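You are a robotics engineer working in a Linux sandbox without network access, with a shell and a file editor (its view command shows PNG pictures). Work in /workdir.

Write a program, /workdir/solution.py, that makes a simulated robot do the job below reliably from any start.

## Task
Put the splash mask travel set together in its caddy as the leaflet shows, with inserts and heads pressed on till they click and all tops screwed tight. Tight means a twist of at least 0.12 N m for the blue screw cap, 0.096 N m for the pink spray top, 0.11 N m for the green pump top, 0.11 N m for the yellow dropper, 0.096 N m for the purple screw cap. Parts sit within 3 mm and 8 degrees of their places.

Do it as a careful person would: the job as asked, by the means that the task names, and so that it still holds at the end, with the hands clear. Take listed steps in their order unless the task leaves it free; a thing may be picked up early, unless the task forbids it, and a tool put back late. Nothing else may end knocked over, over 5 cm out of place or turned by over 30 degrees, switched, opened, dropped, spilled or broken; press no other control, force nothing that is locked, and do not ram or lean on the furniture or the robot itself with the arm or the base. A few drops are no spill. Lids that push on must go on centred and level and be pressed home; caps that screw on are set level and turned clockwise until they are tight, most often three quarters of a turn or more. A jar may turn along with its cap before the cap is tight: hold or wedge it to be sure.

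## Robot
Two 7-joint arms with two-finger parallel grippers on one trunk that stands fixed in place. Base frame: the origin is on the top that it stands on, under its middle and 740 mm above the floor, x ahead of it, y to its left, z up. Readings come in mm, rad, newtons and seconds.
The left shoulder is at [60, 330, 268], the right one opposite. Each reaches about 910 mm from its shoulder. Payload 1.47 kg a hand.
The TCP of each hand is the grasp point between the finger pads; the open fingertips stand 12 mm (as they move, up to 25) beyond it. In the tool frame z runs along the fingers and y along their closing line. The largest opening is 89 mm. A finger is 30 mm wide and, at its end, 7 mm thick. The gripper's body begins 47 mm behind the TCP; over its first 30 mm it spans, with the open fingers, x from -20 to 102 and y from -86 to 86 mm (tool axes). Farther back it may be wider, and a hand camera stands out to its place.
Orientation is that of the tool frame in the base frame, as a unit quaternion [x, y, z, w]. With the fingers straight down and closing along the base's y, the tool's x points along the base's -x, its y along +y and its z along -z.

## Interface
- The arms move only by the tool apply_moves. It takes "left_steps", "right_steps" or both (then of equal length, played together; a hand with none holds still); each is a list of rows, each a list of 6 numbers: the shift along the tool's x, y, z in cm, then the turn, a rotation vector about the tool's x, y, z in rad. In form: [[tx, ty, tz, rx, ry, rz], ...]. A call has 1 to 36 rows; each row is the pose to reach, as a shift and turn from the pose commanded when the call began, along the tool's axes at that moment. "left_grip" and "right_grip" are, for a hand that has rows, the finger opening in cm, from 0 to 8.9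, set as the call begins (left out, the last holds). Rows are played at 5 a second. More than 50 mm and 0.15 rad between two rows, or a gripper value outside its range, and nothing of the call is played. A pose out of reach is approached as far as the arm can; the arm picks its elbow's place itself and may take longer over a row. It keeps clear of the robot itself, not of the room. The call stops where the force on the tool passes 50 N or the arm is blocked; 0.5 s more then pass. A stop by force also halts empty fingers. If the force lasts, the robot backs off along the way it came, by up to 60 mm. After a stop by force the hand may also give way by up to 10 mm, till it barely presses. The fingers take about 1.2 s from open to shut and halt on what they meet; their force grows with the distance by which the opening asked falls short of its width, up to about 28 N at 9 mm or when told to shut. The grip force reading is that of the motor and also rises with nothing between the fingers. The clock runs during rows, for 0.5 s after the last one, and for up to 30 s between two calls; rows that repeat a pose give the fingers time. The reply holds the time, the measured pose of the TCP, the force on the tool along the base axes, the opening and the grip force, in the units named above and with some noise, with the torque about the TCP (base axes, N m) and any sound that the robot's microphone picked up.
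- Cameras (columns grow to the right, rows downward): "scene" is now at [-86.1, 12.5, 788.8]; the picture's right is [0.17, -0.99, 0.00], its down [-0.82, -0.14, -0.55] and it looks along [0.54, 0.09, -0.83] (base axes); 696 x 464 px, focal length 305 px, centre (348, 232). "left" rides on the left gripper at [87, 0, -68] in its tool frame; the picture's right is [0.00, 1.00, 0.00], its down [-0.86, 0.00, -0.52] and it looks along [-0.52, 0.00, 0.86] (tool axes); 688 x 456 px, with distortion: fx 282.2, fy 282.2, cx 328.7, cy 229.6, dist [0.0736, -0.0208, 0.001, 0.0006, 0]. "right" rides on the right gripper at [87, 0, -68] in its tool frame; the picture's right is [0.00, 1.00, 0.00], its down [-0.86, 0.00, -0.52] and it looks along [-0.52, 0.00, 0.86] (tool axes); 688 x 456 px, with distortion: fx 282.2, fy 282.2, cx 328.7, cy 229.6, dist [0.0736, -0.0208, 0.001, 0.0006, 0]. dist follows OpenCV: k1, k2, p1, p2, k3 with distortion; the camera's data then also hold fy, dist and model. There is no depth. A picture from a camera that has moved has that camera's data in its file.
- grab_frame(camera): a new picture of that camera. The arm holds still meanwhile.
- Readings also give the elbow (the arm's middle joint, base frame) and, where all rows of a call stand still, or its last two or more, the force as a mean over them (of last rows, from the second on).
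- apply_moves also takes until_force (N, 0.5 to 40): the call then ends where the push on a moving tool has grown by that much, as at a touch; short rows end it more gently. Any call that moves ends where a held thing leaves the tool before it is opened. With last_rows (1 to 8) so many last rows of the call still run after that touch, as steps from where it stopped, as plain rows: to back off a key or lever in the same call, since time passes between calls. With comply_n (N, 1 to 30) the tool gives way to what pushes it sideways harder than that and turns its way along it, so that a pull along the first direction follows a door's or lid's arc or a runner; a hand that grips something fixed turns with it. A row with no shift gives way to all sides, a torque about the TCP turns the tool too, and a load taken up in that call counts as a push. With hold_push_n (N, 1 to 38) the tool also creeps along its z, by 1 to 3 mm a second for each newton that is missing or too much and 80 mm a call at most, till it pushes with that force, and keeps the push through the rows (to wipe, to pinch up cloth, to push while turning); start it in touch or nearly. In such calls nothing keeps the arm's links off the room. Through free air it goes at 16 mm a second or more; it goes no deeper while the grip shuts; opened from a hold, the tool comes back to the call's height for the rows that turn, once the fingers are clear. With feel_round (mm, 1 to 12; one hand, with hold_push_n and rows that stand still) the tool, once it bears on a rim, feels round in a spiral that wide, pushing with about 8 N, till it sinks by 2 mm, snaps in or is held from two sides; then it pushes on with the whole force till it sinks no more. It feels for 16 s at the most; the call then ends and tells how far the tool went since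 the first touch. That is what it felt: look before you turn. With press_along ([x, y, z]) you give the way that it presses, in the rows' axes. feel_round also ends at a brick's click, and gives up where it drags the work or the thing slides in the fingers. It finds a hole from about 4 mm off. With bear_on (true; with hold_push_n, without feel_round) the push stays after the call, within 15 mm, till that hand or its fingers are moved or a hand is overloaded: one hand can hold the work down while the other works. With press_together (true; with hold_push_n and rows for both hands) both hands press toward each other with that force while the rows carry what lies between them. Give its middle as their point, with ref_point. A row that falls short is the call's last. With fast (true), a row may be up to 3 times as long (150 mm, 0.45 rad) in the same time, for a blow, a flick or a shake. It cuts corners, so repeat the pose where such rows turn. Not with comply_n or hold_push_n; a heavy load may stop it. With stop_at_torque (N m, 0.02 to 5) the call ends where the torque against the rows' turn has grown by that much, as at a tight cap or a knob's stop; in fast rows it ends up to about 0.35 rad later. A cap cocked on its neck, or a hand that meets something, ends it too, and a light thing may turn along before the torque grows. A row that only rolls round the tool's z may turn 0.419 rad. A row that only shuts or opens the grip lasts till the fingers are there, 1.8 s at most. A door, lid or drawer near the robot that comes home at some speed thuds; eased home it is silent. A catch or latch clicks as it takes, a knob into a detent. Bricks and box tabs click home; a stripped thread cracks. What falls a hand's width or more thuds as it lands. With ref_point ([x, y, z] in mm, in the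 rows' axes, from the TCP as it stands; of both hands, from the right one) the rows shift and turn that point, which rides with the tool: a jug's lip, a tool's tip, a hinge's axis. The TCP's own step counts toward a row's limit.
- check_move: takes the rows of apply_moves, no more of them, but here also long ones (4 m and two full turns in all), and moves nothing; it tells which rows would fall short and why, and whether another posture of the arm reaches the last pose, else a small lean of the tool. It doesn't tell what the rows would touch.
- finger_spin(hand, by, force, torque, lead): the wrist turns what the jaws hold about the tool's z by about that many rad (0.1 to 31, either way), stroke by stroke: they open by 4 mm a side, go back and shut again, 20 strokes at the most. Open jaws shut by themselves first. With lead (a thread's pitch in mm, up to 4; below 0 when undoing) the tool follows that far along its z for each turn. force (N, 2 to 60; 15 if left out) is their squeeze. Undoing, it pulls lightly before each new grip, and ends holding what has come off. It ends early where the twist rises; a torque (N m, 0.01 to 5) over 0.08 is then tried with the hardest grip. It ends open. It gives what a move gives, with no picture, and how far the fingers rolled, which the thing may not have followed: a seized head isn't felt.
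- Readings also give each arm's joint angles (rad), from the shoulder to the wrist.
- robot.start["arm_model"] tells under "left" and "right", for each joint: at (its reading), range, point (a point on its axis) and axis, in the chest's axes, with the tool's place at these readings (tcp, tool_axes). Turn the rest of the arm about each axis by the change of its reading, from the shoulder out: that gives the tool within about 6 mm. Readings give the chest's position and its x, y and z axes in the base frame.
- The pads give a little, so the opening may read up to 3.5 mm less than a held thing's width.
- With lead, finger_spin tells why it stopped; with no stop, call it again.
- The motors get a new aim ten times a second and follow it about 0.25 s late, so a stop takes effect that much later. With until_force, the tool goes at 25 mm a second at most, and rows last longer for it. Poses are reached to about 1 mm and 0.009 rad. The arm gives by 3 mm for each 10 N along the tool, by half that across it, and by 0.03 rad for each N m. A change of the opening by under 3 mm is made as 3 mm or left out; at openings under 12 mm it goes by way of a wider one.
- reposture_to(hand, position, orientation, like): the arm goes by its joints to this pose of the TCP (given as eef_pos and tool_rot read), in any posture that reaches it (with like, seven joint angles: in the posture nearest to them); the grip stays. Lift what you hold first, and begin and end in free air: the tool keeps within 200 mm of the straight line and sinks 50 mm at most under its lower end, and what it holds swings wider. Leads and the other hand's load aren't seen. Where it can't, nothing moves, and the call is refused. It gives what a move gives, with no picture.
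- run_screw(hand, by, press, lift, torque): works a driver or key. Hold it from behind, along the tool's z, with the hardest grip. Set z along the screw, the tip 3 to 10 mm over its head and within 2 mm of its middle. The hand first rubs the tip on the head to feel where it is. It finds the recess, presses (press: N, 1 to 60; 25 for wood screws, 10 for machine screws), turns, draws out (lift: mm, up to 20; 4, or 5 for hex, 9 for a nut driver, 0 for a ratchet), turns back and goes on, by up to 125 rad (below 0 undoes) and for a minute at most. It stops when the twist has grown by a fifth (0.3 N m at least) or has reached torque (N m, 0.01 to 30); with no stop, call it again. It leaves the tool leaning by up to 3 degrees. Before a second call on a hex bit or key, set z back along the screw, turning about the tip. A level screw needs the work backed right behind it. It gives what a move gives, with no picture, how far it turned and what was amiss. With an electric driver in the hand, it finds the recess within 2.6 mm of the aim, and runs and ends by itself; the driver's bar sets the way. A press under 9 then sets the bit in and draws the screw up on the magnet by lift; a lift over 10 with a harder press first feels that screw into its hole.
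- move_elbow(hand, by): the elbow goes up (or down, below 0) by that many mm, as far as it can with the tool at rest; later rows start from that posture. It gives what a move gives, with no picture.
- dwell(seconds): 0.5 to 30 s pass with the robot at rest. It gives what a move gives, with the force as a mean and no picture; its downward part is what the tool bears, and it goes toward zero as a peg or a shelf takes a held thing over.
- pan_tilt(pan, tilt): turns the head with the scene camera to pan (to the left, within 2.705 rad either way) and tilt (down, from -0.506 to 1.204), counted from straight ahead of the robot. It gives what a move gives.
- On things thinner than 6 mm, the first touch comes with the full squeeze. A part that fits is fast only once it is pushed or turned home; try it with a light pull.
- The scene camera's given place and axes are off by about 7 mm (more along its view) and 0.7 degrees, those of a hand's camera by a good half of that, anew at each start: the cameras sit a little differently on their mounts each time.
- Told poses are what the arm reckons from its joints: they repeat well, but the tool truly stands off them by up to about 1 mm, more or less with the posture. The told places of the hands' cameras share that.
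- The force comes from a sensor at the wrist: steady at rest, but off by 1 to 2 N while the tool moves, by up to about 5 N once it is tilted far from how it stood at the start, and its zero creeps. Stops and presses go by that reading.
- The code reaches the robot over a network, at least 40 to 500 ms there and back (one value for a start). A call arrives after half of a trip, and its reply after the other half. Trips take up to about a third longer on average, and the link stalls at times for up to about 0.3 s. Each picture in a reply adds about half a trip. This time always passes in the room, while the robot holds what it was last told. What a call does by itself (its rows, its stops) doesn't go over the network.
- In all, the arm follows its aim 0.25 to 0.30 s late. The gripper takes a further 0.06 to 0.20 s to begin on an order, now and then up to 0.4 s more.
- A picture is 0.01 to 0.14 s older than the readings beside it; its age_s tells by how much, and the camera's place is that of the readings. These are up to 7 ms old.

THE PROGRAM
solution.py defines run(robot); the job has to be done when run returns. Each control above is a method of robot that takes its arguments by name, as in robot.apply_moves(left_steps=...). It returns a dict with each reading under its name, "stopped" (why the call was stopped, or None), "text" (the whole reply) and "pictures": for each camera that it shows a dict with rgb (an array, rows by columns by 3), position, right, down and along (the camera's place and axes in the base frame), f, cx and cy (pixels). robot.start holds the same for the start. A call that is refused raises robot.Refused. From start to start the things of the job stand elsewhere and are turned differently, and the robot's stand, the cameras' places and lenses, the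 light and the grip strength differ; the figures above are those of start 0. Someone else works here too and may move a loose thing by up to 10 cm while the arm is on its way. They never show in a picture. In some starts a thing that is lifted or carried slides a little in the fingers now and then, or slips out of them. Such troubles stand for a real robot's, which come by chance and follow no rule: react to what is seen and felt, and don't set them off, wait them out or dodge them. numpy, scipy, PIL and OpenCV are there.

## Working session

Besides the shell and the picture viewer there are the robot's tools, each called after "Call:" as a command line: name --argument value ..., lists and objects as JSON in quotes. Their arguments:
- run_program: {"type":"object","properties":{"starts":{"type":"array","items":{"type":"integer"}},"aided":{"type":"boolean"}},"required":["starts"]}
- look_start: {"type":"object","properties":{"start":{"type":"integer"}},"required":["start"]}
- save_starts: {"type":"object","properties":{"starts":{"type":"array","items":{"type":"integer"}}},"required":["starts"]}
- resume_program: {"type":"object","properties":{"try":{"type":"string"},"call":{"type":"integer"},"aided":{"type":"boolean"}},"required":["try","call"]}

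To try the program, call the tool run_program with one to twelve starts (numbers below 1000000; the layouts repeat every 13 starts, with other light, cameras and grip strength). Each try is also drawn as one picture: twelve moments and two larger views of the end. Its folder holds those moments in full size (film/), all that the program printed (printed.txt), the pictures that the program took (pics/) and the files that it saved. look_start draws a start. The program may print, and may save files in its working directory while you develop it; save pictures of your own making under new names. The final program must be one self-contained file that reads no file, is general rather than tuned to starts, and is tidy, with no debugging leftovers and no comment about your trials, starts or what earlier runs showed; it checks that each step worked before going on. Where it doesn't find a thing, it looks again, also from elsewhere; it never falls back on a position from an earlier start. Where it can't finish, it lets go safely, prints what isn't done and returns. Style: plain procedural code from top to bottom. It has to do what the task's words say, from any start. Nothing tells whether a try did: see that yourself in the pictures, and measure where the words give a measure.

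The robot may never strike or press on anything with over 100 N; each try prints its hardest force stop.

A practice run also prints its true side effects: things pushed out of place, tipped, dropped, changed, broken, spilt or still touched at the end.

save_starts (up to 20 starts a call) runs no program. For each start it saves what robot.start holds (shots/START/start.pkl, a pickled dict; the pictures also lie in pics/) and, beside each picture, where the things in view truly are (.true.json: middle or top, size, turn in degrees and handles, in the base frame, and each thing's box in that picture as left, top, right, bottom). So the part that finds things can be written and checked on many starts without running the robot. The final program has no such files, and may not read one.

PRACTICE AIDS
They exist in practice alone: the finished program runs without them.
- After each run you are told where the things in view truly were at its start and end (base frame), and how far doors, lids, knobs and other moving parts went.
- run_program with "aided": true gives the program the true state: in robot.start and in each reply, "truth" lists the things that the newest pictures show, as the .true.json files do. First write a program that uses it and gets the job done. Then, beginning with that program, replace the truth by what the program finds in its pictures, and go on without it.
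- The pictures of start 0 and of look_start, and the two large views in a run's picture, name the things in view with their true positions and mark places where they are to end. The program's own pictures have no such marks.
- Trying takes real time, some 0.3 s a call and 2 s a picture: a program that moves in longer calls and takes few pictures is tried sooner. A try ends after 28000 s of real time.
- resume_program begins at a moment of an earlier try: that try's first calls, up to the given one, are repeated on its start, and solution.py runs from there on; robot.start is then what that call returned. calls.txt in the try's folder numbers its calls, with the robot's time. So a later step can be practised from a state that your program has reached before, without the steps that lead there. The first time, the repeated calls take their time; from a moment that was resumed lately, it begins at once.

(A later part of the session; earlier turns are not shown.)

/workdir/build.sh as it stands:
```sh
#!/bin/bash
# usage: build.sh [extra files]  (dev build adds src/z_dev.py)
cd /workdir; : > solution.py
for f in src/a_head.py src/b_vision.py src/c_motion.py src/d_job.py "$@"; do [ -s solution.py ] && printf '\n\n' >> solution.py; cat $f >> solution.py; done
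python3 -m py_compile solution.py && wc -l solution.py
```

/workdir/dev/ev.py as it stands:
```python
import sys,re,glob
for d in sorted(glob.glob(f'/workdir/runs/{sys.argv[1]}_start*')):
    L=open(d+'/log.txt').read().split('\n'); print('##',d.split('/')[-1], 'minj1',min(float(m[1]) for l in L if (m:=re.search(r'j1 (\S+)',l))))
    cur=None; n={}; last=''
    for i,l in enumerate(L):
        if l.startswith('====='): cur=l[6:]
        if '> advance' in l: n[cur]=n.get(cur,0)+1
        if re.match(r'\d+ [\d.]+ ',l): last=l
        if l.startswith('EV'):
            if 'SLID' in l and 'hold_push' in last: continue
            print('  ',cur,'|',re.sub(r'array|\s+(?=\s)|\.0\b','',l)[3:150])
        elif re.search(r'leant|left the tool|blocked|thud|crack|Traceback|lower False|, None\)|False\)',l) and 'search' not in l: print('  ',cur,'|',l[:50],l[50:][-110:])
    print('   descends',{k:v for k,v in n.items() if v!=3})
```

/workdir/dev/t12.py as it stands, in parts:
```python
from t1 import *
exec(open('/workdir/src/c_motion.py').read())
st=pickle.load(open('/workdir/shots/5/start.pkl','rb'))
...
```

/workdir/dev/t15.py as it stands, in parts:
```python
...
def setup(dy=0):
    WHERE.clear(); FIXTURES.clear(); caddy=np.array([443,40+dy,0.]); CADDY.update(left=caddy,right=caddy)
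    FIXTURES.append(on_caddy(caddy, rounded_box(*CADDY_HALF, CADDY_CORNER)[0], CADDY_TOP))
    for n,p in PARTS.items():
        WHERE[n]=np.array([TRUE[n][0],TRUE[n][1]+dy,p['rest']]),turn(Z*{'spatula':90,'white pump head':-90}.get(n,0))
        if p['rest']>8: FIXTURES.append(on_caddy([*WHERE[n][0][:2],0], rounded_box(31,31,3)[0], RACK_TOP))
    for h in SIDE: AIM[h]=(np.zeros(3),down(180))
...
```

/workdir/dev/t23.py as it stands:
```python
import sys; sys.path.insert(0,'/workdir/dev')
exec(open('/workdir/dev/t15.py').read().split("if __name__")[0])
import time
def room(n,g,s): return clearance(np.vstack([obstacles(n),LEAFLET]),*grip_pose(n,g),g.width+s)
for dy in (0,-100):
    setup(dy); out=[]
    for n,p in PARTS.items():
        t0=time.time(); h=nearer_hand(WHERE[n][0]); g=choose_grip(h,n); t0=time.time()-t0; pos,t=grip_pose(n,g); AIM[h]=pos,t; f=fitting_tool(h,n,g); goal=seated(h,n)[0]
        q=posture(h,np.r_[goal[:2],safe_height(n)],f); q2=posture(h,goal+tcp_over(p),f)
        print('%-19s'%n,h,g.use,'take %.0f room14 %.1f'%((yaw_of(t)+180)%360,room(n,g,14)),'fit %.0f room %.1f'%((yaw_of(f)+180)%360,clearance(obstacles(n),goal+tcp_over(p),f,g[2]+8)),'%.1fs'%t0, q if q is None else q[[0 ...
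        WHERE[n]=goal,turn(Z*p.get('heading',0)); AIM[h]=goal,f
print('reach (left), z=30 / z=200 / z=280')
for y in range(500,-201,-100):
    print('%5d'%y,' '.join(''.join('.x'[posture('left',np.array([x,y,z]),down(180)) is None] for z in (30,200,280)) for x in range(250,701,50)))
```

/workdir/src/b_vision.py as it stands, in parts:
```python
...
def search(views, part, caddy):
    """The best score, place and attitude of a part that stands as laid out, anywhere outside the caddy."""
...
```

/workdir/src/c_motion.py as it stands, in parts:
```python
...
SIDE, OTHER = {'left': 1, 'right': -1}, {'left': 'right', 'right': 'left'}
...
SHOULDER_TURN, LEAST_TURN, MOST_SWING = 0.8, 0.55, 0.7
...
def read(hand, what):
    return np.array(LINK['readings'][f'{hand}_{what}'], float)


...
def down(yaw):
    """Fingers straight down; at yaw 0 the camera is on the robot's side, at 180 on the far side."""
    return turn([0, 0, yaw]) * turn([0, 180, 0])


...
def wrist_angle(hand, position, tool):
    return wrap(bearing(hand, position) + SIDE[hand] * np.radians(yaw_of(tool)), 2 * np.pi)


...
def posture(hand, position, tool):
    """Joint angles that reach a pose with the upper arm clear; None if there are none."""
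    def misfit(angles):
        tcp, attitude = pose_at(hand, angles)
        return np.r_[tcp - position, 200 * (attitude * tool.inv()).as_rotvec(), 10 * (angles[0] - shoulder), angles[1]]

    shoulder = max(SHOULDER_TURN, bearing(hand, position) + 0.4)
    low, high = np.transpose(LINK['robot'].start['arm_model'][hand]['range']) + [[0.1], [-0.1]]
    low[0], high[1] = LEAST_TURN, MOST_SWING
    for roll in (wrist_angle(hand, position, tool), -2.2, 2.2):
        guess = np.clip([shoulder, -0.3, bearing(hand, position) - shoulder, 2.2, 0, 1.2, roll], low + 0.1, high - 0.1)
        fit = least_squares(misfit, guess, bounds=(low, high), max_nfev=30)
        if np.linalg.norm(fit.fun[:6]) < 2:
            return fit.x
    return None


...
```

```bash
cd /workdir && python3 - <<'E'
p='src/c_motion.py'; s=open(p).read()
old="""    low[0], high[1] = LEAST_TURN, MOST_SWING
    for roll in (wrist_angle(hand, position, tool), -2.2, 2.2):
"""
new="""    low[0], high[0], high[1], low[5] = LEAST_TURN, np.pi / 2, MOST_SWING, 0.0
    for roll in (wrist_angle(hand, position, tool), 0.0, -2.2, 2.2):
"""
assert old in s; open(p,'w').write(s.replace(old,new))
E
python3 dev/t24.py | grep p180 | uniq; python3 dev/t23.py | grep -c None;  python3 dev/t23.py | tail -8
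python3 - <<'E'
import sys
exec(open('/workdir/dev/t15.py').read().split("if __name__")[0])
setup()
for dy in (0,-100):
  for h in SIDE:
    bad=[]
    for reach in (440,540,360,380,520,320,450,570):
        for y in (110,270,400):
            if posture(h,np.array([reach,SIDE[h]*y,280.]),down(180)) is None: bad.append((reach,y))
    for height in (180,210):
        for yaw, back in ((180, 20), (270, 70), (90, 0), (SIDE[h] * 10, 45)):
            q=posture(h,np.r_[443,40+dy,height]-down(yaw).apply([back,0,0]),down(yaw))
            if q is None: bad.append((height,yaw))
            elif height==180: print(dy,h,yaw,q)
    print(bad)
E
```

```text
left p180 cam -1.0 [ 1.1   0.06 -0.91  2.46  1.75  1.5   0.64] | x [-1. -0.  0.] [ 0.86  0.26 -1.03  2.33  1.58  1.85  2.23]
left p180 cam -1.0 [ 1.1   0.06 -0.91  2.46  1.75  1.5   0.64] | x [ 1.  0. -0.] [ 0.95 -0.19 -1.08  2.61  1.37  1.5  -0.93]
left p180 cam -1.0 [ 1.1   0.06 -0.91  2.46  1.75  1.5   0.64] | x [-1. -0.  0.] [ 0.82  0.28 -1.05  2.32  1.55  1.9   2.22]
left p180 cam -1.0 [ 1.1   0.06 -0.91  2.46  1.75  1.5   0.64] | x [ 1.  0. -0.] [ 0.9  -0.18 -1.1   2.6   1.33  1.55 -0.93]
right p180 cam -1.0 [ 1.1   0.06 -0.92  2.46  1.75  1.5   0.64] | x [ 1. -0. -0.] [ 0.9  -0.18 -1.1   2.6   1.33  1.55 -0.93]
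right p180 cam -1.0 [ 1.1   0.06 -0.92  2.46  1.75  1.5   0.64] | x [-1.  0. -0.] [ 0.82  0.28 -1.05  2.32  1.55  1.9   2.22]
0
  500 ... ... ... ... ... ... x.. x.. xxx xxx
  400 ... ... ... ... ... ... ... ... x.. xxx
  300 x.. ... ... ... ... ... ... ... x.. xxx
  200 ... ... ... ... ... ... ... ... x.. xxx
  100 ... ... ... ... ... ... ... ... x.. xxx
    0 ... ... ... ... ... ... ... x.. xxx xxx
 -100 ... ... ... ... ... x.. x.x xxx xxx xxx
 -200 ... ... ... x.. xxx xxx xxx xxx xxx xxx
0 left 180 [ 1.07  0.04 -0.4   2.14  0.02  0.96  0.66]
0 left 270 [ 1.15  0.25 -0.43  1.9   0.12  1.02  2.24]
0 left 90 [ 1.05  0.09 -0.41  2.08  0.05  0.97 -0.96]
0 left 10 [ 0.98  0.2  -0.43  1.95  0.1   1.   -2.45]
[]
0 right 180 [ 1.19  0.22 -0.43  1.93  0.11  1.01  0.72]
0 right 270 [ 1.06  0.11 -0.41  2.06  0.06  0.98 -0.95]
0 right 90 [ 1.17  0.27 -0.44  1.87  0.13  1.03  2.24]
0 right -10 [ 1.1   0.37 -0.46  1.74  0.19  1.07 -2.39]
[]
-100 left 180 [ 1.22  0.28 -0.44  1.86  0.14  1.03  0.73]
-100 left 270 [ 1.27  0.52 -0.51  1.54  0.27  1.15  2.28]
-100 left 90 [ 1.19  0.33 -0.45  1.8   0.16  1.05 -0.89]
-100 left 10 [ 1.13  0.42 -0.48  1.67  0.21  1.1  -2.38]
[]
-100 right 180 [ 1.04 -0.   -0.4   2.19 -0.    0.96  0.64]
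-100 right 270 [ 0.88 -0.07 -0.39  2.26 -0.03  0.95 -1.06]
-100 right 90 [ 1.01  0.05 -0.41  2.13  0.03  0.97  2.17]
-100 right -10 [ 0.95  0.17 -0.42  2.    0.08  0.99 -2.48]
[]
```

```bash
cd /workdir && ./build.sh src/z_dev.py
```

```text
1307 solution.py
```

Call:
run_program --starts '[42,43,44,45,46,47,48,49,50,51]'

```text
start 42: the program ran to its end; ended at 728 s after 429 calls; force stops 0; side effects: none; picture: runs/020_start42/film.png
truly, at the start (base frame, mm): blue travel bottle middle [503.0, -150.0, 54.0], turned 90.0 degrees; pink travel bottle middle [383.0, -280.0, 51.0], turned 90.0 degrees; green travel bottle middle [503.0, -220.0, 51.0], turned 90.0 degrees; yellow travel bottle middle [383.0, -140.0, 41.0], turned 90.0 degrees; purple travel bottle middle [383.0, -210.0, 41.0], turned 90.0 degrees; small funnel middle [341.0, 382.0, 69.0], turned 90.0 degrees; cream spatula middle [407.0, 382.0, 84.0], turned 90.0 degrees; blue flow reducer middle [405.0, 222.0, 64.0], turned 90.0 degrees; yellow dropper wiper middle [405.0, 274.0, 64.0], turned 90.0 degrees; purple ball insert middle [405.0, 326.0, 67.0], turned 90.0 degrees; blue screw cap middle [508.0, 210.0, 22.0], turned 90.0 degrees; pink spray top middle [341.0, 222.0, 60.0], turned 90.0 degrees; green pump top middle [341.0, 274.0, 58.0], turned 90.0 degrees; yellow dropper middle [341.0, 326.0, 73.0], turned 90.0 degrees; purple screw cap middle [508.0, 270.0, 25.0], turned 90.0 degrees; pink spray hood middle [508.0, 330.0, 21.0], turned 90.0 degrees
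truly, at the end (base frame, mm): blue travel bottle middle [413.0, -35.0, 62.0], turned 88.0 degrees; pink travel bottle middle [412.0, 27.0, 59.0], turned 89.0 degrees; green travel bottle middle [412.0, 89.0, 59.0], turned 89.0 degrees; yellow travel bottle middle [475.0, -35.0, 49.0], turned 88.0 degrees; purple travel bottle middle [475.0, 27.0, 49.0], turned 88.0 degrees; small funnel middle [474.0, 89.0, 45.0], turned 103.0 degrees; cream spatula middle [443.0, 132.0, 60.0], turned 0.0 degrees; blue screw cap middle [413.0, -35.0, 108.0], turned 20.0 degrees; pink spray top middle [412.0, 27.0, 84.0], turned 26.0 degrees; green pump top middle [412.0, 89.0, 82.0], turned -25.0 degrees; yellow dropper middle [475.0, -35.0, 78.0], turned 85.0 degrees; purple screw cap middle [475.0, 27.0, 85.0], turned 27.0 degrees; pink spray hood middle [412.0, 27.0, 120.0], turned 90.0 degrees; white pump head middle [419.0, 89.0, 123.0], turned 93.0 degrees; travel set board middle [433.0, 40.0, 32.0], turned 90.0 degrees; travel caddy middle [443.0, 40.0, 24.0], turned 90.0 degrees
The travel set is put together.

start 43: the program ran to its end; ended at 1135 s after 615 calls; force stops 0; side effects: none; picture: runs/020_start43/film.png
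truly, at the start (base frame, mm): blue travel bottle middle [503.0, -150.0, 54.0], turned 90.0 degrees; pink travel bottle middle [383.0, -280.0, 51.0], turned 90.0 degrees; green travel bottle middle [503.0, -220.0, 51.0], turned 90.0 degrees; yellow travel bottle middle [383.0, -140.0, 41.0], turned 90.0 degrees; purple travel bottle middle [383.0, -210.0, 41.0], turned 90.0 degrees; small funnel middle [341.0, 382.0, 69.0], turned 90.0 degrees; cream spatula middle [407.0, 382.0, 84.0], turned 90.0 degrees; blue flow reducer middle [405.0, 222.0, 64.0], turned 90.0 degrees; yellow dropper wiper middle [405.0, 274.0, 64.0], turned 90.0 degrees; purple ball insert middle [405.0, 326.0, 67.0], turned 90.0 degrees; blue screw cap middle [508.0, 210.0, 22.0], turned 90.0 degrees; pink spray top middle [341.0, 222.0, 60.0], turned 90.0 degrees; green pump top middle [341.0, 274.0, 58.0], turned 90.0 degrees; yellow dropper middle [341.0, 326.0, 73.0], turned 90.0 degrees; purple screw cap middle [508.0, 270.0, 25.0], turned 90.0 degrees; pink spray hood middle [508.0, 330.0, 21.0], turned 90.0 degrees
truly, at the end (base frame, mm): blue travel bottle middle [412.0, -35.0, 62.0], turned 88.0 degrees; pink travel bottle middle [412.0, 27.0, 59.0], turned 89.0 degrees; green travel bottle middle [412.0, 89.0, 59.0], turned 88.0 degrees; yellow travel bottle middle [474.0, -35.0, 49.0], turned 88.0 degrees; purple travel bottle middle [474.0, 27.0, 49.0], turned 88.0 degrees; small funnel middle [341.0, 382.0, 69.0], turned 90.0 degrees; cream spatula middle [407.0, 382.0, 84.0], turned 90.0 degrees; blue screw cap middle [412.0, -35.0, 108.0], turned 18.0 degrees; pink spray top middle [412.0, 27.0, 84.0], turned 26.0 degrees; green pump top middle [412.0, 89.0, 82.0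], turned -29.0 degrees; yellow dropper middle [474.0, -35.0, 78.0], turned 87.0 degrees; purple screw cap middle [474.0, 27.0, 85.0], turned 27.0 degrees; pink spray hood middle [412.0, 27.0, 120.0], turned 90.0 degrees; white pump head middle [418.0, 89.0, 123.0], turned 93.0 degrees; travel set board middle [433.0, 40.0, 32.0], turned 90.0 degrees; travel caddy middle [443.0, 40.0, 24.0], turned 90.0 degrees
Not done: spatula, funnel

start 44: the program ran to its end; ended at 753 s after 433 calls; force stops 0; side effects: none; picture: runs/020_start44/film.png
truly, at the start (base frame, mm): blue travel bottle middle [503.0, -150.0, 54.0], turned 90.0 degrees; pink travel bottle middle [383.0, -280.0, 51.0], turned 90.0 degrees; green travel bottle middle [503.0, -220.0, 51.0], turned 90.0 degrees; yellow travel bottle middle [383.0, -140.0, 41.0], turned 90.0 degrees; purple travel bottle middle [383.0, -210.0, 41.0], turned 90.0 degrees; small funnel middle [341.0, 382.0, 69.0], turned 90.0 degrees; cream spatula middle [407.0, 382.0, 84.0], turned 90.0 degrees; blue flow reducer middle [405.0, 222.0, 64.0], turned 90.0 degrees; yellow dropper wiper middle [405.0, 274.0, 64.0], turned 90.0 degrees; purple ball insert middle [405.0, 326.0, 67.0], turned 90.0 degrees; blue screw cap middle [508.0, 210.0, 22.0], turned 90.0 degrees; pink spray top middle [341.0, 222.0, 60.0], turned 90.0 degrees; green pump top middle [341.0, 274.0, 58.0], turned 90.0 degrees; yellow dropper middle [341.0, 326.0, 73.0], turned 90.0 degrees; purple screw cap middle [508.0, 270.0, 25.0], turned 90.0 degrees; pink spray hood middle [508.0, 330.0, 21.0], turned 90.0 degrees
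truly, at the end (base frame, mm): blue travel bottle middle [412.0, -35.0, 62.0], turned 88.0 degrees; pink travel bottle middle [412.0, 27.0, 59.0], turned 89.0 degrees; green travel bottle middle [412.0, 89.0, 59.0], turned 89.0 degrees; yellow travel bottle middle [474.0, -35.0, 49.0], turned 88.0 degrees; purple travel bottle middle [474.0, 27.0, 49.0], turned 88.0 degrees; small funnel middle [474.0, 89.0, 45.0], turned 80.0 degrees; cream spatula middle [443.0, 132.0, 60.0], turned 0.0 degrees; blue screw cap middle [412.0, -35.0, 108.0], turned 18.0 degrees; pink spray top middle [412.0, 27.0, 84.0], turned 25.0 degrees; green pump top middle [412.0, 89.0, 82.0], turned -33.0 degrees; yellow dropper middle [474.0, -35.0, 78.0], turned 81.0 degrees; purple screw cap middle [474.0, 27.0, 85.0], turned 27.0 degrees; pink spray hood middle [412.0, 27.0, 120.0], turned 90.0 degrees; white pump head middle [419.0, 89.0, 123.0], turned 92.0 degrees; travel set board middle [433.0, 40.0, 32.0], turned 90.0 degrees; travel caddy middle [443.0, 40.0, 24.0], turned 90.0 degrees
The travel set is put together.

start 45: the program ran to its end; ended at 691 s after 458 calls; force stops 0; side effects: none; picture: runs/020_start45/film.png
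truly, at the start (base frame, mm): blue travel bottle middle [503.0, -150.0, 54.0], turned 90.0 degrees; pink travel bottle middle [383.0, -280.0, 51.0], turned 90.0 degrees; green travel bottle middle [503.0, -220.0, 51.0], turned 90.0 degrees; yellow travel bottle middle [383.0, -140.0, 41.0], turned 90.0 degrees; purple travel bottle middle [383.0, -210.0, 41.0], turned 90.0 degrees; small funnel middle [341.0, 382.0, 69.0], turned 90.0 degrees; cream spatula middle [407.0, 382.0, 84.0], turned 90.0 degrees; blue flow reducer middle [405.0, 222.0, 64.0], turned 90.0 degrees; yellow dropper wiper middle [405.0, 274.0, 64.0], turned 90.0 degrees; purple ball insert middle [405.0, 326.0, 67.0], turned 90.0 degrees; blue screw cap middle [508.0, 210.0, 22.0], turned 90.0 degrees; pink spray top middle [341.0, 222.0, 60.0], turned 90.0 degrees; green pump top middle [341.0, 274.0, 58.0], turned 90.0 degrees; yellow dropper middle [341.0, 326.0, 73.0], turned 90.0 degrees; purple screw cap middle [508.0, 270.0, 25.0], turned 90.0 degrees; pink spray hood middle [508.0, 330.0, 21.0], turned 90.0 degrees
truly, at the end (base frame, mm): blue travel bottle middle [412.0, -35.0, 62.0], turned 88.0 degrees; pink travel bottle middle [412.0, 27.0, 59.0], turned 88.0 degrees; green travel bottle middle [412.0, 89.0, 59.0], turned 89.0 degrees; yellow travel bottle middle [474.0, -35.0, 49.0], turned 88.0 degrees; purple travel bottle middle [474.0, 27.0, 49.0], turned 88.0 degrees; small funnel middle [474.0, 89.0, 45.0], turned 90.0 degrees; cream spatula middle [442.0, 130.0, 60.0], turned 180.0 degrees; blue screw cap middle [412.0, -35.0, 108.0], turned 19.0 degrees; pink spray top middle [412.0, 27.0, 84.0], turned 29.0 degrees; green pump top middle [412.0, 89.0, 82.0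], turned -26.0 degrees; yellow dropper middle [474.0, -35.0, 78.0], turned -78.0 degrees; purple screw cap middle [474.0, 27.0, 85.0], turned 32.0 degrees; pink spray hood middle [412.0, 27.0, 120.0], turned 90.0 degrees; white pump head middle [419.0, 89.0, 123.0], turned 93.0 degrees; travel set board middle [433.0, 40.0, 32.0], turned 90.0 degrees; travel caddy middle [443.0, 40.0, 24.0], turned 90.0 degrees
The travel set is put together.

start 46: the program ran to its end; ended at 701 s after 449 calls; force stops 0; side effects: none; picture: runs/020_start46/film.png
truly, at the start (base frame, mm): blue travel bottle middle [503.0, -250.0, 54.0], turned 90.0 degrees; pink travel bottle middle [383.0, -380.0, 51.0], turned 90.0 degrees; green travel bottle middle [503.0, -320.0, 51.0], turned 90.0 degrees; yellow travel bottle middle [383.0, -240.0, 41.0], turned 90.0 degrees; purple travel bottle middle [383.0, -310.0, 41.0], turned 90.0 degrees; small funnel middle [341.0, 282.0, 69.0], turned 90.0 degrees; cream spatula middle [407.0, 282.0, 84.0], turned 90.0 degrees; blue flow reducer middle [405.0, 122.0, 64.0], turned 90.0 degrees; yellow dropper wiper middle [405.0, 174.0, 64.0], turned 90.0 degrees; purple ball insert middle [405.0, 226.0, 67.0], turned 90.0 degrees; blue screw cap middle [508.0, 110.0, 22.0], turned 90.0 degrees; pink spray top middle [341.0, 122.0, 60.0], turned 90.0 degrees; green pump top middle [341.0, 174.0, 58.0], turned 90.0 degrees; yellow dropper middle [341.0, 226.0, 73.0], turned 90.0 degrees; purple screw cap middle [508.0, 170.0, 25.0], turned 90.0 degrees; pink spray hood middle [508.0, 230.0, 21.0], turned 90.0 degrees
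truly, at the end (base frame, mm): blue travel bottle middle [412.0, -135.0, 62.0], turned 88.0 degrees; pink travel bottle middle [412.0, -73.0, 59.0], turned 89.0 degrees; green travel bottle middle [412.0, -11.0, 59.0], turned 88.0 degrees; yellow travel bottle middle [474.0, -135.0, 49.0], turned 88.0 degrees; purple travel bottle middle [474.0, -73.0, 49.0], turned 88.0 degrees; small funnel middle [474.0, -11.0, 45.0], turned 90.0 degrees; cream spatula middle [443.0, 32.0, 60.0], turned 0.0 degrees; blue screw cap middle [412.0, -135.0, 108.0], turned 9.0 degrees; pink spray top middle [412.0, -73.0, 84.0], turned 17.0 degrees; green pump top middle [412.0, -11.0, 82.0], turned 78.0 degrees; yellow dropper middle [474.0, -135.0, 78.0], turned 72.0 degrees; purple screw cap middle [474.0, -73.0, 85.0], turned 18.0 degrees; pink spray hood middle [412.0, -73.0, 120.0], turned 90.0 degrees; white pump head middle [419.0, -11.0, 123.0], turned 93.0 degrees; travel caddy middle [443.0, -60.0, 24.0], turned 90.0 degrees; travel set board middle [433.0, -60.0, 32.0], turned 90.0 degrees
The travel set is put together.

start 47: the program ran to its end; ended at 817 s after 434 calls; force stops 0; side effects: none; picture: runs/020_start47/film.png
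truly, at the start (base frame, mm): blue travel bottle middle [503.0, -150.0, 54.0], turned 90.0 degrees; pink travel bottle middle [383.0, -280.0, 51.0], turned 90.0 degrees; green travel bottle middle [503.0, -220.0, 51.0], turned 90.0 degrees; yellow travel bottle middle [383.0, -140.0, 41.0], turned 90.0 degrees; purple travel bottle middle [383.0, -210.0, 41.0], turned 90.0 degrees; small funnel middle [341.0, 382.0, 69.0], turned 90.0 degrees; cream spatula middle [407.0, 382.0, 84.0], turned 90.0 degrees; blue flow reducer middle [405.0, 222.0, 64.0], turned 90.0 degrees; yellow dropper wiper middle [405.0, 274.0, 64.0], turned 90.0 degrees; purple ball insert middle [405.0, 326.0, 67.0], turned 90.0 degrees; blue screw cap middle [508.0, 210.0, 22.0], turned 90.0 degrees; pink spray top middle [341.0, 222.0, 60.0], turned 90.0 degrees; green pump top middle [341.0, 274.0, 58.0], turned 90.0 degrees; yellow dropper middle [341.0, 326.0, 73.0], turned 90.0 degrees; purple screw cap middle [508.0, 270.0, 25.0], turned 90.0 degrees; pink spray hood middle [508.0, 330.0, 21.0], turned 90.0 degrees
truly, at the end (base frame, mm): blue travel bottle middle [412.0, -35.0, 62.0], turned 88.0 degrees; pink travel bottle middle [412.0, 27.0, 59.0], turned 88.0 degrees; green travel bottle middle [412.0, 89.0, 59.0], turned 88.0 degrees; yellow travel bottle middle [474.0, -35.0, 49.0], turned 88.0 degrees; purple travel bottle middle [474.0, 27.0, 49.0], turned 88.0 degrees; small funnel middle [474.0, 89.0, 45.0], turned 90.0 degrees; cream spatula middle [442.0, 132.0, 60.0], turned 0.0 degrees; blue screw cap middle [412.0, -35.0, 108.0], turned 16.0 degrees; pink spray top middle [412.0, 27.0, 84.0], turned 26.0 degrees; green pump top middle [412.0, 89.0, 82.0],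 turned -31.0 degrees; yellow dropper middle [474.0, -35.0, 78.0], turned 86.0 degrees; purple screw cap middle [474.0, 27.0, 85.0], turned 25.0 degrees; pink spray hood middle [412.0, 27.0, 120.0], turned 90.0 degrees; white pump head middle [419.0, 89.0, 123.0], turned 93.0 degrees; travel set board middle [433.0, 40.0, 32.0], turned 90.0 degrees; travel caddy middle [443.0, 40.0, 24.0], turned 90.0 degrees
The travel set is put together.

start 48: the program ran to its end; ended at 843 s after 452 calls; force stops 0; side effects: none; picture: runs/020_start48/film.png
truly, at the start (base frame, mm): blue travel bottle middle [503.0, -250.0, 54.0], turned 90.0 degrees; pink travel bottle middle [383.0, -380.0, 51.0], turned 90.0 degrees; green travel bottle middle [503.0, -320.0, 51.0], turned 90.0 degrees; yellow travel bottle middle [383.0, -240.0, 41.0], turned 90.0 degrees; purple travel bottle middle [383.0, -310.0, 41.0], turned 90.0 degrees; small funnel middle [341.0, 282.0, 69.0], turned 90.0 degrees; cream spatula middle [407.0, 282.0, 84.0], turned 90.0 degrees; blue flow reducer middle [405.0, 122.0, 64.0], turned 90.0 degrees; yellow dropper wiper middle [405.0, 174.0, 64.0], turned 90.0 degrees; purple ball insert middle [405.0, 226.0, 67.0], turned 90.0 degrees; blue screw cap middle [508.0, 110.0, 22.0], turned 90.0 degrees; pink spray top middle [341.0, 122.0, 60.0], turned 90.0 degrees; green pump top middle [341.0, 174.0, 58.0], turned 90.0 degrees; yellow dropper middle [341.0, 226.0, 73.0], turned 90.0 degrees; purple screw cap middle [508.0, 170.0, 25.0], turned 90.0 degrees; pink spray hood middle [508.0, 230.0, 21.0], turned 90.0 degrees
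truly, at the end (base frame, mm): blue travel bottle middle [412.0, -135.0, 62.0], turned 88.0 degrees; pink travel bottle middle [412.0, -73.0, 59.0], turned 88.0 degrees; green travel bottle middle [412.0, -11.0, 59.0], turned 90.0 degrees; yellow travel bottle middle [474.0, -135.0, 49.0], turned 88.0 degrees; purple travel bottle middle [474.0, -73.0, 49.0], turned 88.0 degrees; small funnel middle [475.0, -11.0, 45.0], turned 90.0 degrees; cream spatula middle [444.0, 32.0, 60.0], turned 0.0 degrees; blue screw cap middle [412.0, -135.0, 108.0], turned 12.0 degrees; pink spray top middle [412.0, -73.0, 84.0], turned 18.0 degrees; green pump top middle [412.0, -11.0, 82.0], turned -34.0 degrees; yellow dropper middle [474.0, -135.0, 78.0], turned 77.0 degrees; purple screw cap middle [474.0, -73.0, 85.0], turned 18.0 degrees; pink spray hood middle [412.0, -73.0, 120.0], turned 90.0 degrees; white pump head middle [419.0, -11.0, 123.0], turned 95.0 degrees; travel caddy middle [443.0, -60.0, 24.0], turned 90.0 degrees; travel set board middle [433.0, -60.0, 32.0], turned 90.0 degrees
The travel set is put together.

start 49: the program ran to its end; ended at 705 s after 456 calls; force stops 0; side effects: none; picture: runs/020_start49/film.png
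truly, at the start (base frame, mm): blue travel bottle middle [503.0, -150.0, 54.0], turned 90.0 degrees; pink travel bottle middle [383.0, -280.0, 51.0], turned 90.0 degrees; green travel bottle middle [503.0, -220.0, 51.0], turned 90.0 degrees; yellow travel bottle middle [383.0, -140.0, 41.0], turned 90.0 degrees; purple travel bottle middle [383.0, -210.0, 41.0], turned 90.0 degrees; small funnel middle [341.0, 382.0, 69.0], turned 90.0 degrees; cream spatula middle [407.0, 382.0, 84.0], turned 90.0 degrees; blue flow reducer middle [405.0, 222.0, 64.0], turned 90.0 degrees; yellow dropper wiper middle [405.0, 274.0, 64.0], turned 90.0 degrees; purple ball insert middle [405.0, 326.0, 67.0], turned 90.0 degrees; blue screw cap middle [508.0, 210.0, 22.0], turned 90.0 degrees; pink spray top middle [341.0, 222.0, 60.0], turned 90.0 degrees; green pump top middle [341.0, 274.0, 58.0], turned 90.0 degrees; yellow dropper middle [341.0, 326.0, 73.0], turned 90.0 degrees; purple screw cap middle [508.0, 270.0, 25.0], turned 90.0 degrees; pink spray hood middle [508.0, 330.0, 21.0], turned 90.0 degrees
truly, at the end (base frame, mm): blue travel bottle middle [412.0, -35.0, 62.0], turned 88.0 degrees; pink travel bottle middle [413.0, 27.0, 59.0], turned 88.0 degrees; green travel bottle middle [413.0, 89.0, 59.0], turned 89.0 degrees; yellow travel bottle middle [474.0, -35.0, 49.0], turned 88.0 degrees; purple travel bottle middle [474.0, 27.0, 49.0], turned 88.0 degrees; small funnel middle [474.0, 89.0, 45.0], turned 90.0 degrees; cream spatula middle [443.0, 131.0, 60.0], turned 180.0 degrees; blue screw cap middle [412.0, -35.0, 108.0], turned 18.0 degrees; pink spray top middle [413.0, 27.0, 84.0], turned 25.0 degrees; green pump top middle [413.0, 89.0, 82.0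], turned -28.0 degrees; yellow dropper middle [474.0, -35.0, 78.0], turned 71.0 degrees; purple screw cap middle [474.0, 27.0, 85.0], turned 14.0 degrees; pink spray hood middle [413.0, 27.0, 120.0], turned 90.0 degrees; white pump head middle [419.0, 89.0, 123.0], turned 94.0 degrees; travel set board middle [433.0, 40.0, 32.0], turned 90.0 degrees; travel caddy middle [443.0, 40.0, 24.0], turned 90.0 degrees
The travel set is put together.

start 50: the program ran to its end; ended at 751 s after 434 calls; force stops 0; side effects: none; picture: runs/020_start50/film.png
truly, at the start (base frame, mm): blue travel bottle middle [503.0, -150.0, 54.0], turned 90.0 degrees; pink travel bottle middle [383.0, -280.0, 51.0], turned 90.0 degrees; green travel bottle middle [503.0, -220.0, 51.0], turned 90.0 degrees; yellow travel bottle middle [383.0, -140.0, 41.0], turned 90.0 degrees; purple travel bottle middle [383.0, -210.0, 41.0], turned 90.0 degrees; small funnel middle [341.0, 382.0, 69.0], turned 90.0 degrees; cream spatula middle [407.0, 382.0, 84.0], turned 90.0 degrees; blue flow reducer middle [405.0, 222.0, 64.0], turned 90.0 degrees; yellow dropper wiper middle [405.0, 274.0, 64.0], turned 90.0 degrees; purple ball insert middle [405.0, 326.0, 67.0], turned 90.0 degrees; blue screw cap middle [508.0, 210.0, 22.0], turned 90.0 degrees; pink spray top middle [341.0, 222.0, 60.0], turned 90.0 degrees; green pump top middle [341.0, 274.0, 58.0], turned 90.0 degrees; yellow dropper middle [341.0, 326.0, 73.0], turned 90.0 degrees; purple screw cap middle [508.0, 270.0, 25.0], turned 90.0 degrees; pink spray hood middle [508.0, 330.0, 21.0], turned 90.0 degrees
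truly, at the end (base frame, mm): blue travel bottle middle [411.0, -35.0, 62.0], turned 87.0 degrees; pink travel bottle middle [412.0, 27.0, 59.0], turned 88.0 degrees; green travel bottle middle [412.0, 89.0, 59.0], turned 89.0 degrees; yellow travel bottle middle [473.0, -35.0, 49.0], turned 87.0 degrees; purple travel bottle middle [474.0, 27.0, 49.0], turned 88.0 degrees; small funnel middle [474.0, 89.0, 45.0], turned 101.0 degrees; cream spatula middle [442.0, 129.0, 60.0], turned 180.0 degrees; blue screw cap middle [411.0, -35.0, 108.0], turned 27.0 degrees; pink spray top middle [412.0, 27.0, 84.0], turned 26.0 degrees; green pump top middle [412.0, 89.0, 82.0], turned -30.0 degrees; yellow dropper middle [473.0, -35.0, 78.0], turned 75.0 degrees; purple screw cap middle [474.0, 27.0, 85.0], turned 31.0 degrees; pink spray hood middle [412.0, 27.0, 120.0], turned 90.0 degrees; white pump head middle [418.0, 89.0, 123.0], turned 91.0 degrees; travel set board middle [433.0, 40.0, 32.0], turned 90.0 degrees; travel caddy middle [443.0, 40.0, 24.0], turned 90.0 degrees
The travel set is put together.

start 51: the program ran to its end; ended at 762 s after 493 calls; force stops 0; side effects: none; picture: runs/020_start51/film.png
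truly, at the start (base frame, mm): blue travel bottle middle [503.0, -150.0, 54.0], turned 90.0 degrees; pink travel bottle middle [383.0, -280.0, 51.0], turned 90.0 degrees; green travel bottle middle [503.0, -220.0, 51.0], turned 90.0 degrees; yellow travel bottle middle [383.0, -140.0, 41.0], turned 90.0 degrees; purple travel bottle middle [383.0, -210.0, 41.0], turned 90.0 degrees; small funnel middle [341.0, 382.0, 69.0], turned 90.0 degrees; cream spatula middle [407.0, 382.0, 84.0], turned 90.0 degrees; blue flow reducer middle [405.0, 222.0, 64.0], turned 90.0 degrees; yellow dropper wiper middle [405.0, 274.0, 64.0], turned 90.0 degrees; purple ball insert middle [405.0, 326.0, 67.0], turned 90.0 degrees; blue screw cap middle [508.0, 210.0, 22.0], turned 90.0 degrees; pink spray top middle [341.0, 222.0, 60.0], turned 90.0 degrees; green pump top middle [341.0, 274.0, 58.0], turned 90.0 degrees; yellow dropper middle [341.0, 326.0, 73.0], turned 90.0 degrees; purple screw cap middle [508.0, 270.0, 25.0], turned 90.0 degrees; pink spray hood middle [508.0, 330.0, 21.0], turned 90.0 degrees
truly, at the end (base frame, mm): blue travel bottle middle [412.0, -35.0, 62.0], turned 88.0 degrees; pink travel bottle middle [412.0, 27.0, 59.0], turned 88.0 degrees; green travel bottle middle [412.0, 89.0, 59.0], turned 88.0 degrees; yellow travel bottle middle [474.0, -35.0, 49.0], turned 88.0 degrees; purple travel bottle middle [474.0, 27.0, 49.0], turned 88.0 degrees; small funnel middle [474.0, 89.0, 45.0], turned 90.0 degrees; cream spatula middle [444.0, 131.0, 60.0], turned 0.0 degrees; blue screw cap middle [412.0, -35.0, 108.0], turned 19.0 degrees; pink spray top middle [412.0, 27.0, 84.0], turned 27.0 degrees; green pump top middle [412.0, 89.0, 82.0],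 turned -31.0 degrees; yellow dropper middle [474.0, -35.0, 78.0], turned 81.0 degrees; purple screw cap middle [474.0, 27.0, 85.0], turned 28.0 degrees; pink spray hood middle [412.0, 27.0, 120.0], turned 90.0 degrees; white pump head middle [419.0, 89.0, 123.0], turned 89.0 degrees; travel set board middle [433.0, 40.0, 32.0], turned 90.0 degrees; travel caddy middle [443.0, 40.0, 24.0], turned 90.0 degrees
The travel set is put together.
```

```bash
cd /workdir; awk '/===== spatula/{f=1} f' runs/020_start43/log.txt | grep -E "^  >|EV|=====" | cut -c1-220 | head -40; grep "> search" runs/020_start4[2-5]/log.txt | grep copper | cut -c1-150; python3 dev/ev.py 020 | cut -c1-200
```

```text
===== spatula
  > candidates [[406.5, 380.5, 118.0], [624.0, -185.0, 118.0], [627.0, -158.0, 110.0], [628.5, -477.5, 38.0]] cpu3.1
  > candidates  cpu0.2
  > search ('copper', 4, np.float64(0.36), array([406.5, 382. ,  44. ]), array([ 0.,  0., 75.])) cpu0.8
  > fit_any_way (np.float64(0.25), array([406.36, 380.71,  84.22]), 'tilt 2', 'axis', array([0.04, 0.  , 1.  ]), 'true', '') cpu7.2
  > fit_any_way (np.float64(0.14), array([411.34, 377.65, 132.23]), 'tilt 12', 'axis', array([ 0.17, -0.13,  0.98]), 'true', '') cpu6.6
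  > fit_any_way (np.float64(0.07), array([ 635.7 , -173.16,   95.73]), 'tilt 68', 'axis', array([-0.89, -0.25,  0.37]), 'true', '') cpu6.6
  > fit_any_way (np.float64(0.07), array([ 621.36, -140.58,  109.53]), 'tilt 40', 'axis', array([-0.61,  0.18,  0.77]), 'true', '') cpu6.8
EV NOTRAVEL right [ 648.77 -511.98  176.  ] [-156.24   89.38    0.  ]
EV NOTRAVEL right [ 662.98 -457.23  176.  ] [173.68  47.28  -0.  ]
  > fit_any_way (np.float64(0.33), array([ 618.94, -448.55,   38.12]), 'tilt 30', 'axis', array([-0.24, -0.44,  0.87]), 'true', '') cpu5.6
  > look_again (np.True_, (array([ 628.37, -430.88,    3.5 ]), 30)) cpu37.7
  > choose_grip None cpu0.5
  > pick ('spatula', False) cpu0.5
  > candidates [[625.5, -158.0, 102.0], [624.0, -188.0, 118.0], [624.0, -414.5, 118.0], [406.5, 380.5, 118.0]] cpu2.2
  > candidates  cpu0.1
  > search ('copper', 4, np.float64(0.38), array([406.5, 382. ,  44. ]), array([ 0.,  0., 75.])) cpu0.8
  > fit_any_way (np.float64(0.25), array([403.03, 373.16, 124.32]), 'tilt 45', 'axis', array([-0.48, -0.52,  0.7 ]), 'true', '') cpu6.4
  > fit_any_way (np.float64(0.08), array([ 640.01, -152.28,   97.21]), 'tilt 109', 'axis', array([ 0.93,  0.2 , -0.32]), 'true', '') cpu6.5
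  > fit_any_way (np.float64(0.07), array([ 636.63, -177.11,   97.22]), 'tilt 72', 'axis', array([-0.93, -0.2 ,  0.31]), 'true', '') cpu6.8
EV NOTRAVEL right [ 647.78 -446.66  176.  ] [-160.72   81.05    0.  ]
  > fit_any_way (np.float64(0.15), array([ 619.25, -423.45,   82.92]), 'tilt 57', 'axis', array([-0.8 , -0.24,  0.55]), 'true', '') cpu7.2
  > fit_any_way (np.float64(0.19), array([398.17, 366.6 , 132.25]), 'tilt 46', 'axis', array([-0.49, -0.52,  0.7 ]), 'true', '') cpu6.4
  > look_again (np.False_, None) cpu37.3
  > candidates [[459.0, 40.0, 86.0], [406.5, 380.5, 118.0], [685.5, 29.5, 94.0], [685.5, -467.0, 54.0]] cpu3.3
  > candidates  cpu0.2
  > search ('copper', 4, np.float64(0.35), array([408., 382.,  44.]), array([ 0.,  0., 90.])) cpu1.1
  > fit_any_way (np.float64(0.24), array([401.57, 371.25, 126.94]), 'tilt 134', 'axis', array([ 0.48,  0.52, -0.7 ]), 'true', '') cpu6.6
  > fit_any_way (np.float64(0.06), array([442.68, -16.9 ,  15.99]), 'tilt 51', 'axis', array([ 0.19, -0.76,  0.63]), 'true', '') cpu6.2
  > fit_any_way (np.float64(0.23), array([405.82, 380.56,  84.3 ]), 'tilt 3', 'axis', array([0.05, 0.  , 1.  ]), 'true', '') cpu7.2
EV NOTRAVEL right [675.07  -9.12 176.  ] [-109.44  142.91    0.  ]
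EV NOTRAVEL right [724.12  19.07 176.  ] [-178.44   23.67    0.  ]
EV NOTRAVEL right [695.93  68.12 176.  ] [142.91 109.44  -0.  ]
EV NOTRAVEL right [646.88  39.93 176.  ] [ 23.67 178.44  -0.  ]
  > fit_any_way (np.float64(0.0), array([676.6,  20.6,  85.1]), 'tilt 0', 'axis', array([0., 0., 1.]), 'true', '') cpu1.7
EV NOTRAVEL right [ 651.82 -488.58  176.  ] [-50.59 172.74   0.  ]
EV NOTRAVEL right [ 707.08 -500.68  176.  ] [-157.92   86.38    0.  ]
EV NOTRAVEL right [ 719.18 -445.42  176.  ] [172.74  50.59  -0.  ]
EV NOTRAVEL right [ 663.92 -433.32  176.  ] [ 86.38 157.92  -0.  ]
  > fit_any_way (np.float64(0.0), array([ 676.6, -475.9,   45.1]), 'tilt 0', 'axis', array([0., 0., 1.]), 'true', '') cpu6.9
runs/020_start42/log.txt:  > search ('copper', 4, np.float64(0.55), array([408. , 383.5,  44. ]), array([ 0.,  0., 75.])) cpu0.4
runs/020_start43/log.txt:  > search ('copper', 4, np.float64(0.33), array([406.5, 382. ,  44. ]), array([ 0.,  0., 75.])) cpu0.4
runs/020_start43/log.txt:  > search ('copper', 4, np.float64(0.36), array([406.5, 382. ,  44. ]), array([ 0.,  0., 75.])) cpu0.8
runs/020_start43/log.txt:  > search ('copper', 4, np.float64(0.38), array([406.5, 382. ,  44. ]), array([ 0.,  0., 75.])) cpu0.8
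runs/020_start43/log.txt:  > search ('copper', 4, np.float64(0.35), array([408., 382.,  44.]), array([ 0.,  0., 90.])) cpu1.1
runs/020_start44/log.txt:  > search ('copper', 4, np.float64(0.68), array([408., 382.,  44.]), array([ 0.,  0., 90.])) cpu0.4
runs/020_start45/log.txt:  > search ('copper', 4, np.float64(0.65), array([408., 382.,  44.]), array([ 0.,  0., 90.])) cpu0.4
## 020_start42 minj1 0.3
   descends {'yellow bottle': 4}
## 020_start43 minj1 0.3
   spatula | NOTRAVEL right [ 648.77 -511.98 176. ] [-156.24 89.38 0. ]
   spatula | NOTRAVEL right [ 662.98 -457.23 176. ] [173.68 47.28 -0. ]
   spatula |   > pick ('spatula', False) cpu0.5 
   spatula | NOTRAVEL right [ 647.78 -446.66 176. ] [-160.72 81.05 0. ]
   spatula |   > look_again (np.False_, None) cpu37.3 
   spatula | NOTRAVEL right [675.07 -9.12 176. ] [-109.44 142.91 0. ]
   spatula | NOTRAVEL right [724.12 19.07 176. ] [-178.44 23.67 0. ]
   spatula | NOTRAVEL right [695.93 68.12 176. ] [142.91 109.44 -0. ]
   spatula | NOTRAVEL right [646.88 39.93 176. ] [ 23.67 178.44 -0. ]
   spatula | NOTRAVEL right [ 651.82 -488.58 176. ] [-50.59 172.74 0. ]
   spatula | NOTRAVEL right [ 707.08 -500.68 176. ] [-157.92 86.38 0. ]
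   spatula | NOTRAVEL right [ 719.18 -445.42 176. ] [172.74 50.59 -0. ]
   spatula | NOTRAVEL right [ 663.92 -433.32 176. ] [ 86.38 157.92 -0. ]
   spatula |   > look_again (np.False_, None) cpu34.5 
   descends {}
## 020_start44 minj1 -0.74
   descends {'pink spray top': 4}
## 020_start45 minj1 0.3
   descends {'purple ball insert': 4, 'yellow wiper': 4, 'blue reducer': 4, 'yellow dropper': 4}
## 020_start46 minj1 0.35
   descends {'purple ball insert': 4, 'blue reducer': 4}
## 020_start47 minj1 -0.72
   descends {'purple ball insert': 4}
## 020_start48 minj1 0.36
   descends {'purple ball insert': 4, 'yellow wiper': 4, 'blue reducer': 4}
## 020_start49 minj1 0.29
   descends {'purple ball insert': 4, 'yellow wiper': 4, 'blue reducer': 4, 'blue screw cap': 4}
## 020_start50 minj1 -0.68
   descends {'yellow wiper': 4}
## 020_start51 minj1 -0.57
   white pump head |   > pick ('white pump head', False) cpu0.3 
   descends {'purple ball insert': 4, 'yellow wiper': 4, 'white pump head': 4, 'spatula': 4}
```

```bash
cd /workdir && python3 - <<'E'
import glob,re,numpy as np
S={}
for f in sorted(glob.glob('runs/0[12][0389]_start*/log.txt')):
    if not re.search(r'01[89]|020',f): continue
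    L=[l for l in open(f) if '> search' in l][:17]
    for i,l in enumerate(L):
        m=re.search(r"\('(\w+)', ([\d.]+), (?:np.float64\()?([-\d.]+)",l); S.setdefault((i,m[1],m[2]),[]).append((float(m[3]),f[14:16]))
for k,v in S.items(): v.sort(); print(k,v[:4],'med',v[len(v)//2][0])
E
ls runs/020_start43 runs/020_start43/pics | head -20; cat dev/t20.py | head -50; cat dev/t1.py | head -40
```

```text
(0, 'green', '34') [(0.56, '30'), (0.56, '42'), (0.56, '43'), (0.58, '31')] med 0.67
(1, 'pink', '34') [(0.4, '49'), (0.49, '33'), (0.5, '51'), (0.52, '36')] med 0.65
(2, 'blue', '34') [(0.47, '36'), (0.49, '43'), (0.5, '30'), (0.5, '42')] med 0.61
(3, 'purple', '34') [(0.52, '36'), (0.54, '29'), (0.55, '51'), (0.57, '39')] med 0.61
(4, 'yellow', '34') [(0.5, '43'), (0.51, '39'), (0.53, '42'), (0.56, '30')] med 0.62
(5, 'purple', '18') [(0.33, '43'), (0.54, '39'), (0.55, '46'), (0.58, '34')] med 0.72
(6, 'yellow', '20') [(0.67, '37'), (0.71, '29'), (0.74, '43'), (0.74, '46')] med 0.8
(7, 'blue', '23.2') [(0.38, '43'), (0.49, '39'), (0.51, '34'), (0.56, '46')] med 0.71
(8, 'green', '30') [(0.52, '39'), (0.61, '40'), (0.65, '43'), (0.69, '47')] med 0.78
(9, 'pink', '28') [(0.62, '43'), (0.65, '39'), (0.69, '40'), (0.7, '28')] med 0.83
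(10, 'purple', '26.7') [(0.58, '49'), (0.63, '47'), (0.64, '42'), (0.65, '30')] med 0.69
(11, 'yellow', '28.8') [(0.47, '48'), (0.48, '32'), (0.53, '41'), (0.54, '30')] med 0.68
(12, 'blue', '32') [(0.48, '29'), (0.49, '50'), (0.5, '43'), (0.57, '33')] med 0.71
(13, 'white', '31.5') [(0.47, '43'), (0.58, '37'), (0.59, '34'), (0.6, '39')] med 0.66
(14, 'pink', '22.8') [(0.35, '43'), (0.55, '39'), (0.68, '28'), (0.7, '42')] med 0.81
(15, 'copper', '4') [(0.33, '43'), (0.46, '34'), (0.46, '46'), (0.5, '51')] med 0.63
(16, 'steel', '38') [(0.55, '32'), (0.56, '47'), (0.57, '29'), (0.57, '30')] med 0.6
runs/020_start43:
calls.txt
film
film.png
log.txt
pics
printed.txt
solution.py

runs/020_start43/pics:
000_left.json
000_left.png
000_right.json
000_right.png
000_scene.json
000_scene.png
009_left.json
009_left.png
011_left.json
011_left.png
from t6 import *
D=pickle.load(open('/workdir/dev/fallen.pkl','rb'))
def setup(c):
    MOUNT.update(c['mount']); WHITE.update(c['white']); caddy=c['cal']['left']; dy=round((caddy[1]-40)/100)*100; known=[]; names=list(PARTS)
    for i,n in enumerate(names):
        p=PARTS[n]
        if n==c['name'] or n in c['failed']: continue
        if i<names.index(c['name']): pl,at=on_caddy(caddy,complex(*p['spot']),float(p['seat'])),turn([0,0,p.get('heading',0)])
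        else: pl,at=np.r_[np.array(TRUE[n])+[6.75*(n=='white pump head'),dy],p['rest']],turn([0,0,{'spatula':90,'white pump head':-90}.get(n,0)])
        known+=[pl+at.apply(q) for q in p['body']+p['other']]
    return known
def views(ps,known): return [dict(loadview(p['f'],p['op']),known=known) for p in ps]
def crop(v,pt,r=50,sc=2):
    uv=project(v,np.array(pt,float)).astype(int); im=np.pad(v['rgb'],((r,r),(r,r),(0,0)))
    if not(0<=uv[0]<688 and 0<=uv[1]<456): return np.zeros((2*r*sc,2*r*sc,3),np.uint8)
    return cv2.resize(im[uv[1]:uv[1]+2*r,uv[0]:uv[0]+2*r].astype(np.uint8),None,fx=sc,fy=sc,interpolation=cv2.INTER_CUBIC)
if __name__=='__main__':
    ims=[]
    for c in D:
        if (c['name']=='funnel' and c['k']==0) or (c['run'][-2:],c['n']) in (('40',168),('37',132),('41',112)):
            K=setup(c); print(c['run'],c['n'],c['name'],c['true'],c['spot'])
            if c['name']=='funnel':
                V=views(c['surv'],K); V.sort(key=lambda v:np.linalg.norm(v['eye'][:2]-c['true'][:2])); ims+=[crop(v,c['true'][:3],33,3) for v in V[:4]]
            else: ims+=[crop(v,c['true'][:3],99,1) for v in views(c['pics'],K)]
    sheet(ims,W=1590)
import sys,glob,pickle,time
exec(open('/workdir/src/a_head.py').read()); exec(open('/workdir/src/b_vision.py').read())
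from cam import load
DEV={}
np.set_printoptions(precision=2,suppress=True,linewidth=170)
def loadview(f,opening=88.8):
    c=load(f); h='left' if 'left' in f.split('/')[-1] else 'right'; A=np.array([c['right'],c['down'],c['along']])
    M=np.array([[0,1,0],[-.8572,0,-.515],[-.515,0,.8572]]); tool=Rotation.from_matrix(A.T@M)
    return make_view(c,h,c['position']-tool.apply([87,0,-68]),tool,opening)
def files(run,h): return sorted(glob.glob(f'/workdir/runs/{run}/pics/*_{h}.png'))
def draw(v,part,place,att,sc=3,pad=25):
    P,N=silhouette(v,part,place,att); uv=project(v,P); lo=np.maximum(uv.min(0)-pad,0).astype(int); hi=(uv.max(0)+pad).astype(int)
    im=v['rgb'].copy(); im[masked(v)]*=[1,.6,.6]
    im=cv2.resize(im[lo[1]:hi[1],lo[0]:hi[0]].astype(np.uint8),None,fx=sc,fy=sc,interpolation=cv2.INTER_CUBIC)
    for p in (uv-lo+.5)*sc-.5: cv2.circle(im,tuple(np.round(p).astype(int).tolist()),1,(255,0,0),-1)
    return im
def sheet(ims,out='/tmp/m.png',W=1500):
    x=y=h=0; C=np.zeros((3000,W,3),np.uint8)
    for i in ims:
        i=i[:,:W]
        if x+i.shape[1]>W: x=0;y+=h;h=0
        C[y:y+i.shape[0],x:x+i.shape[1]]=i; x+=i.shape[1]; h=max(h,i.shape[0])
    cv2.imwrite(out,C[:y+h,:,::-1])
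TRUE={'green bottle':(503,-220),'pink bottle':(383,-280),'blue bottle':(503,-150),'purple bottle':(383,-210),'yellow bottle':(383,-140),'purple ball insert':(405,326),'yellow wiper':(405,274),'blue reducer':(405,222),
'green pump top':(341,274),'pink spray top':(341,222),'purple screw cap':(508,270),'yellow dropper':(341,326),'blue screw cap':(508,210),'white pump head':(508,390),'pink hood':(508,330),'spatula':(407,382),'funnel':(341,382)}
if __name__=='__main__':
    cal={}
    for s in (1,2,3,4,5,7):
        dy=-100 if s in (1,7) else 0
        for h in MOUNT: MOUNT[h]=np.zeros(8); WHITE[h]=np.ones(3)
        V={h:[loadview(f) for f in files(f'010_start{s}',h)[1:6]] for h in MOUNT}
        t=time.time(); c,sc=find_caddy([V['left'][0],V['right'][0]]); print(s,c,sc,time.time()-t)
        for h in MOUNT:
            t=time.time(); cc,q=fit_caddy(V[h],c,True); measure_white(V[h],cc); print('  ',cc-[443,40+dy,0],q,MOUNT[h],WHITE[h],time.time()-t)
            cal[s,h]=(cc,MOUNT[h],WHITE[h])
    pickle.dump(cal,open('/workdir/dev/cal.pkl','wb'))
```

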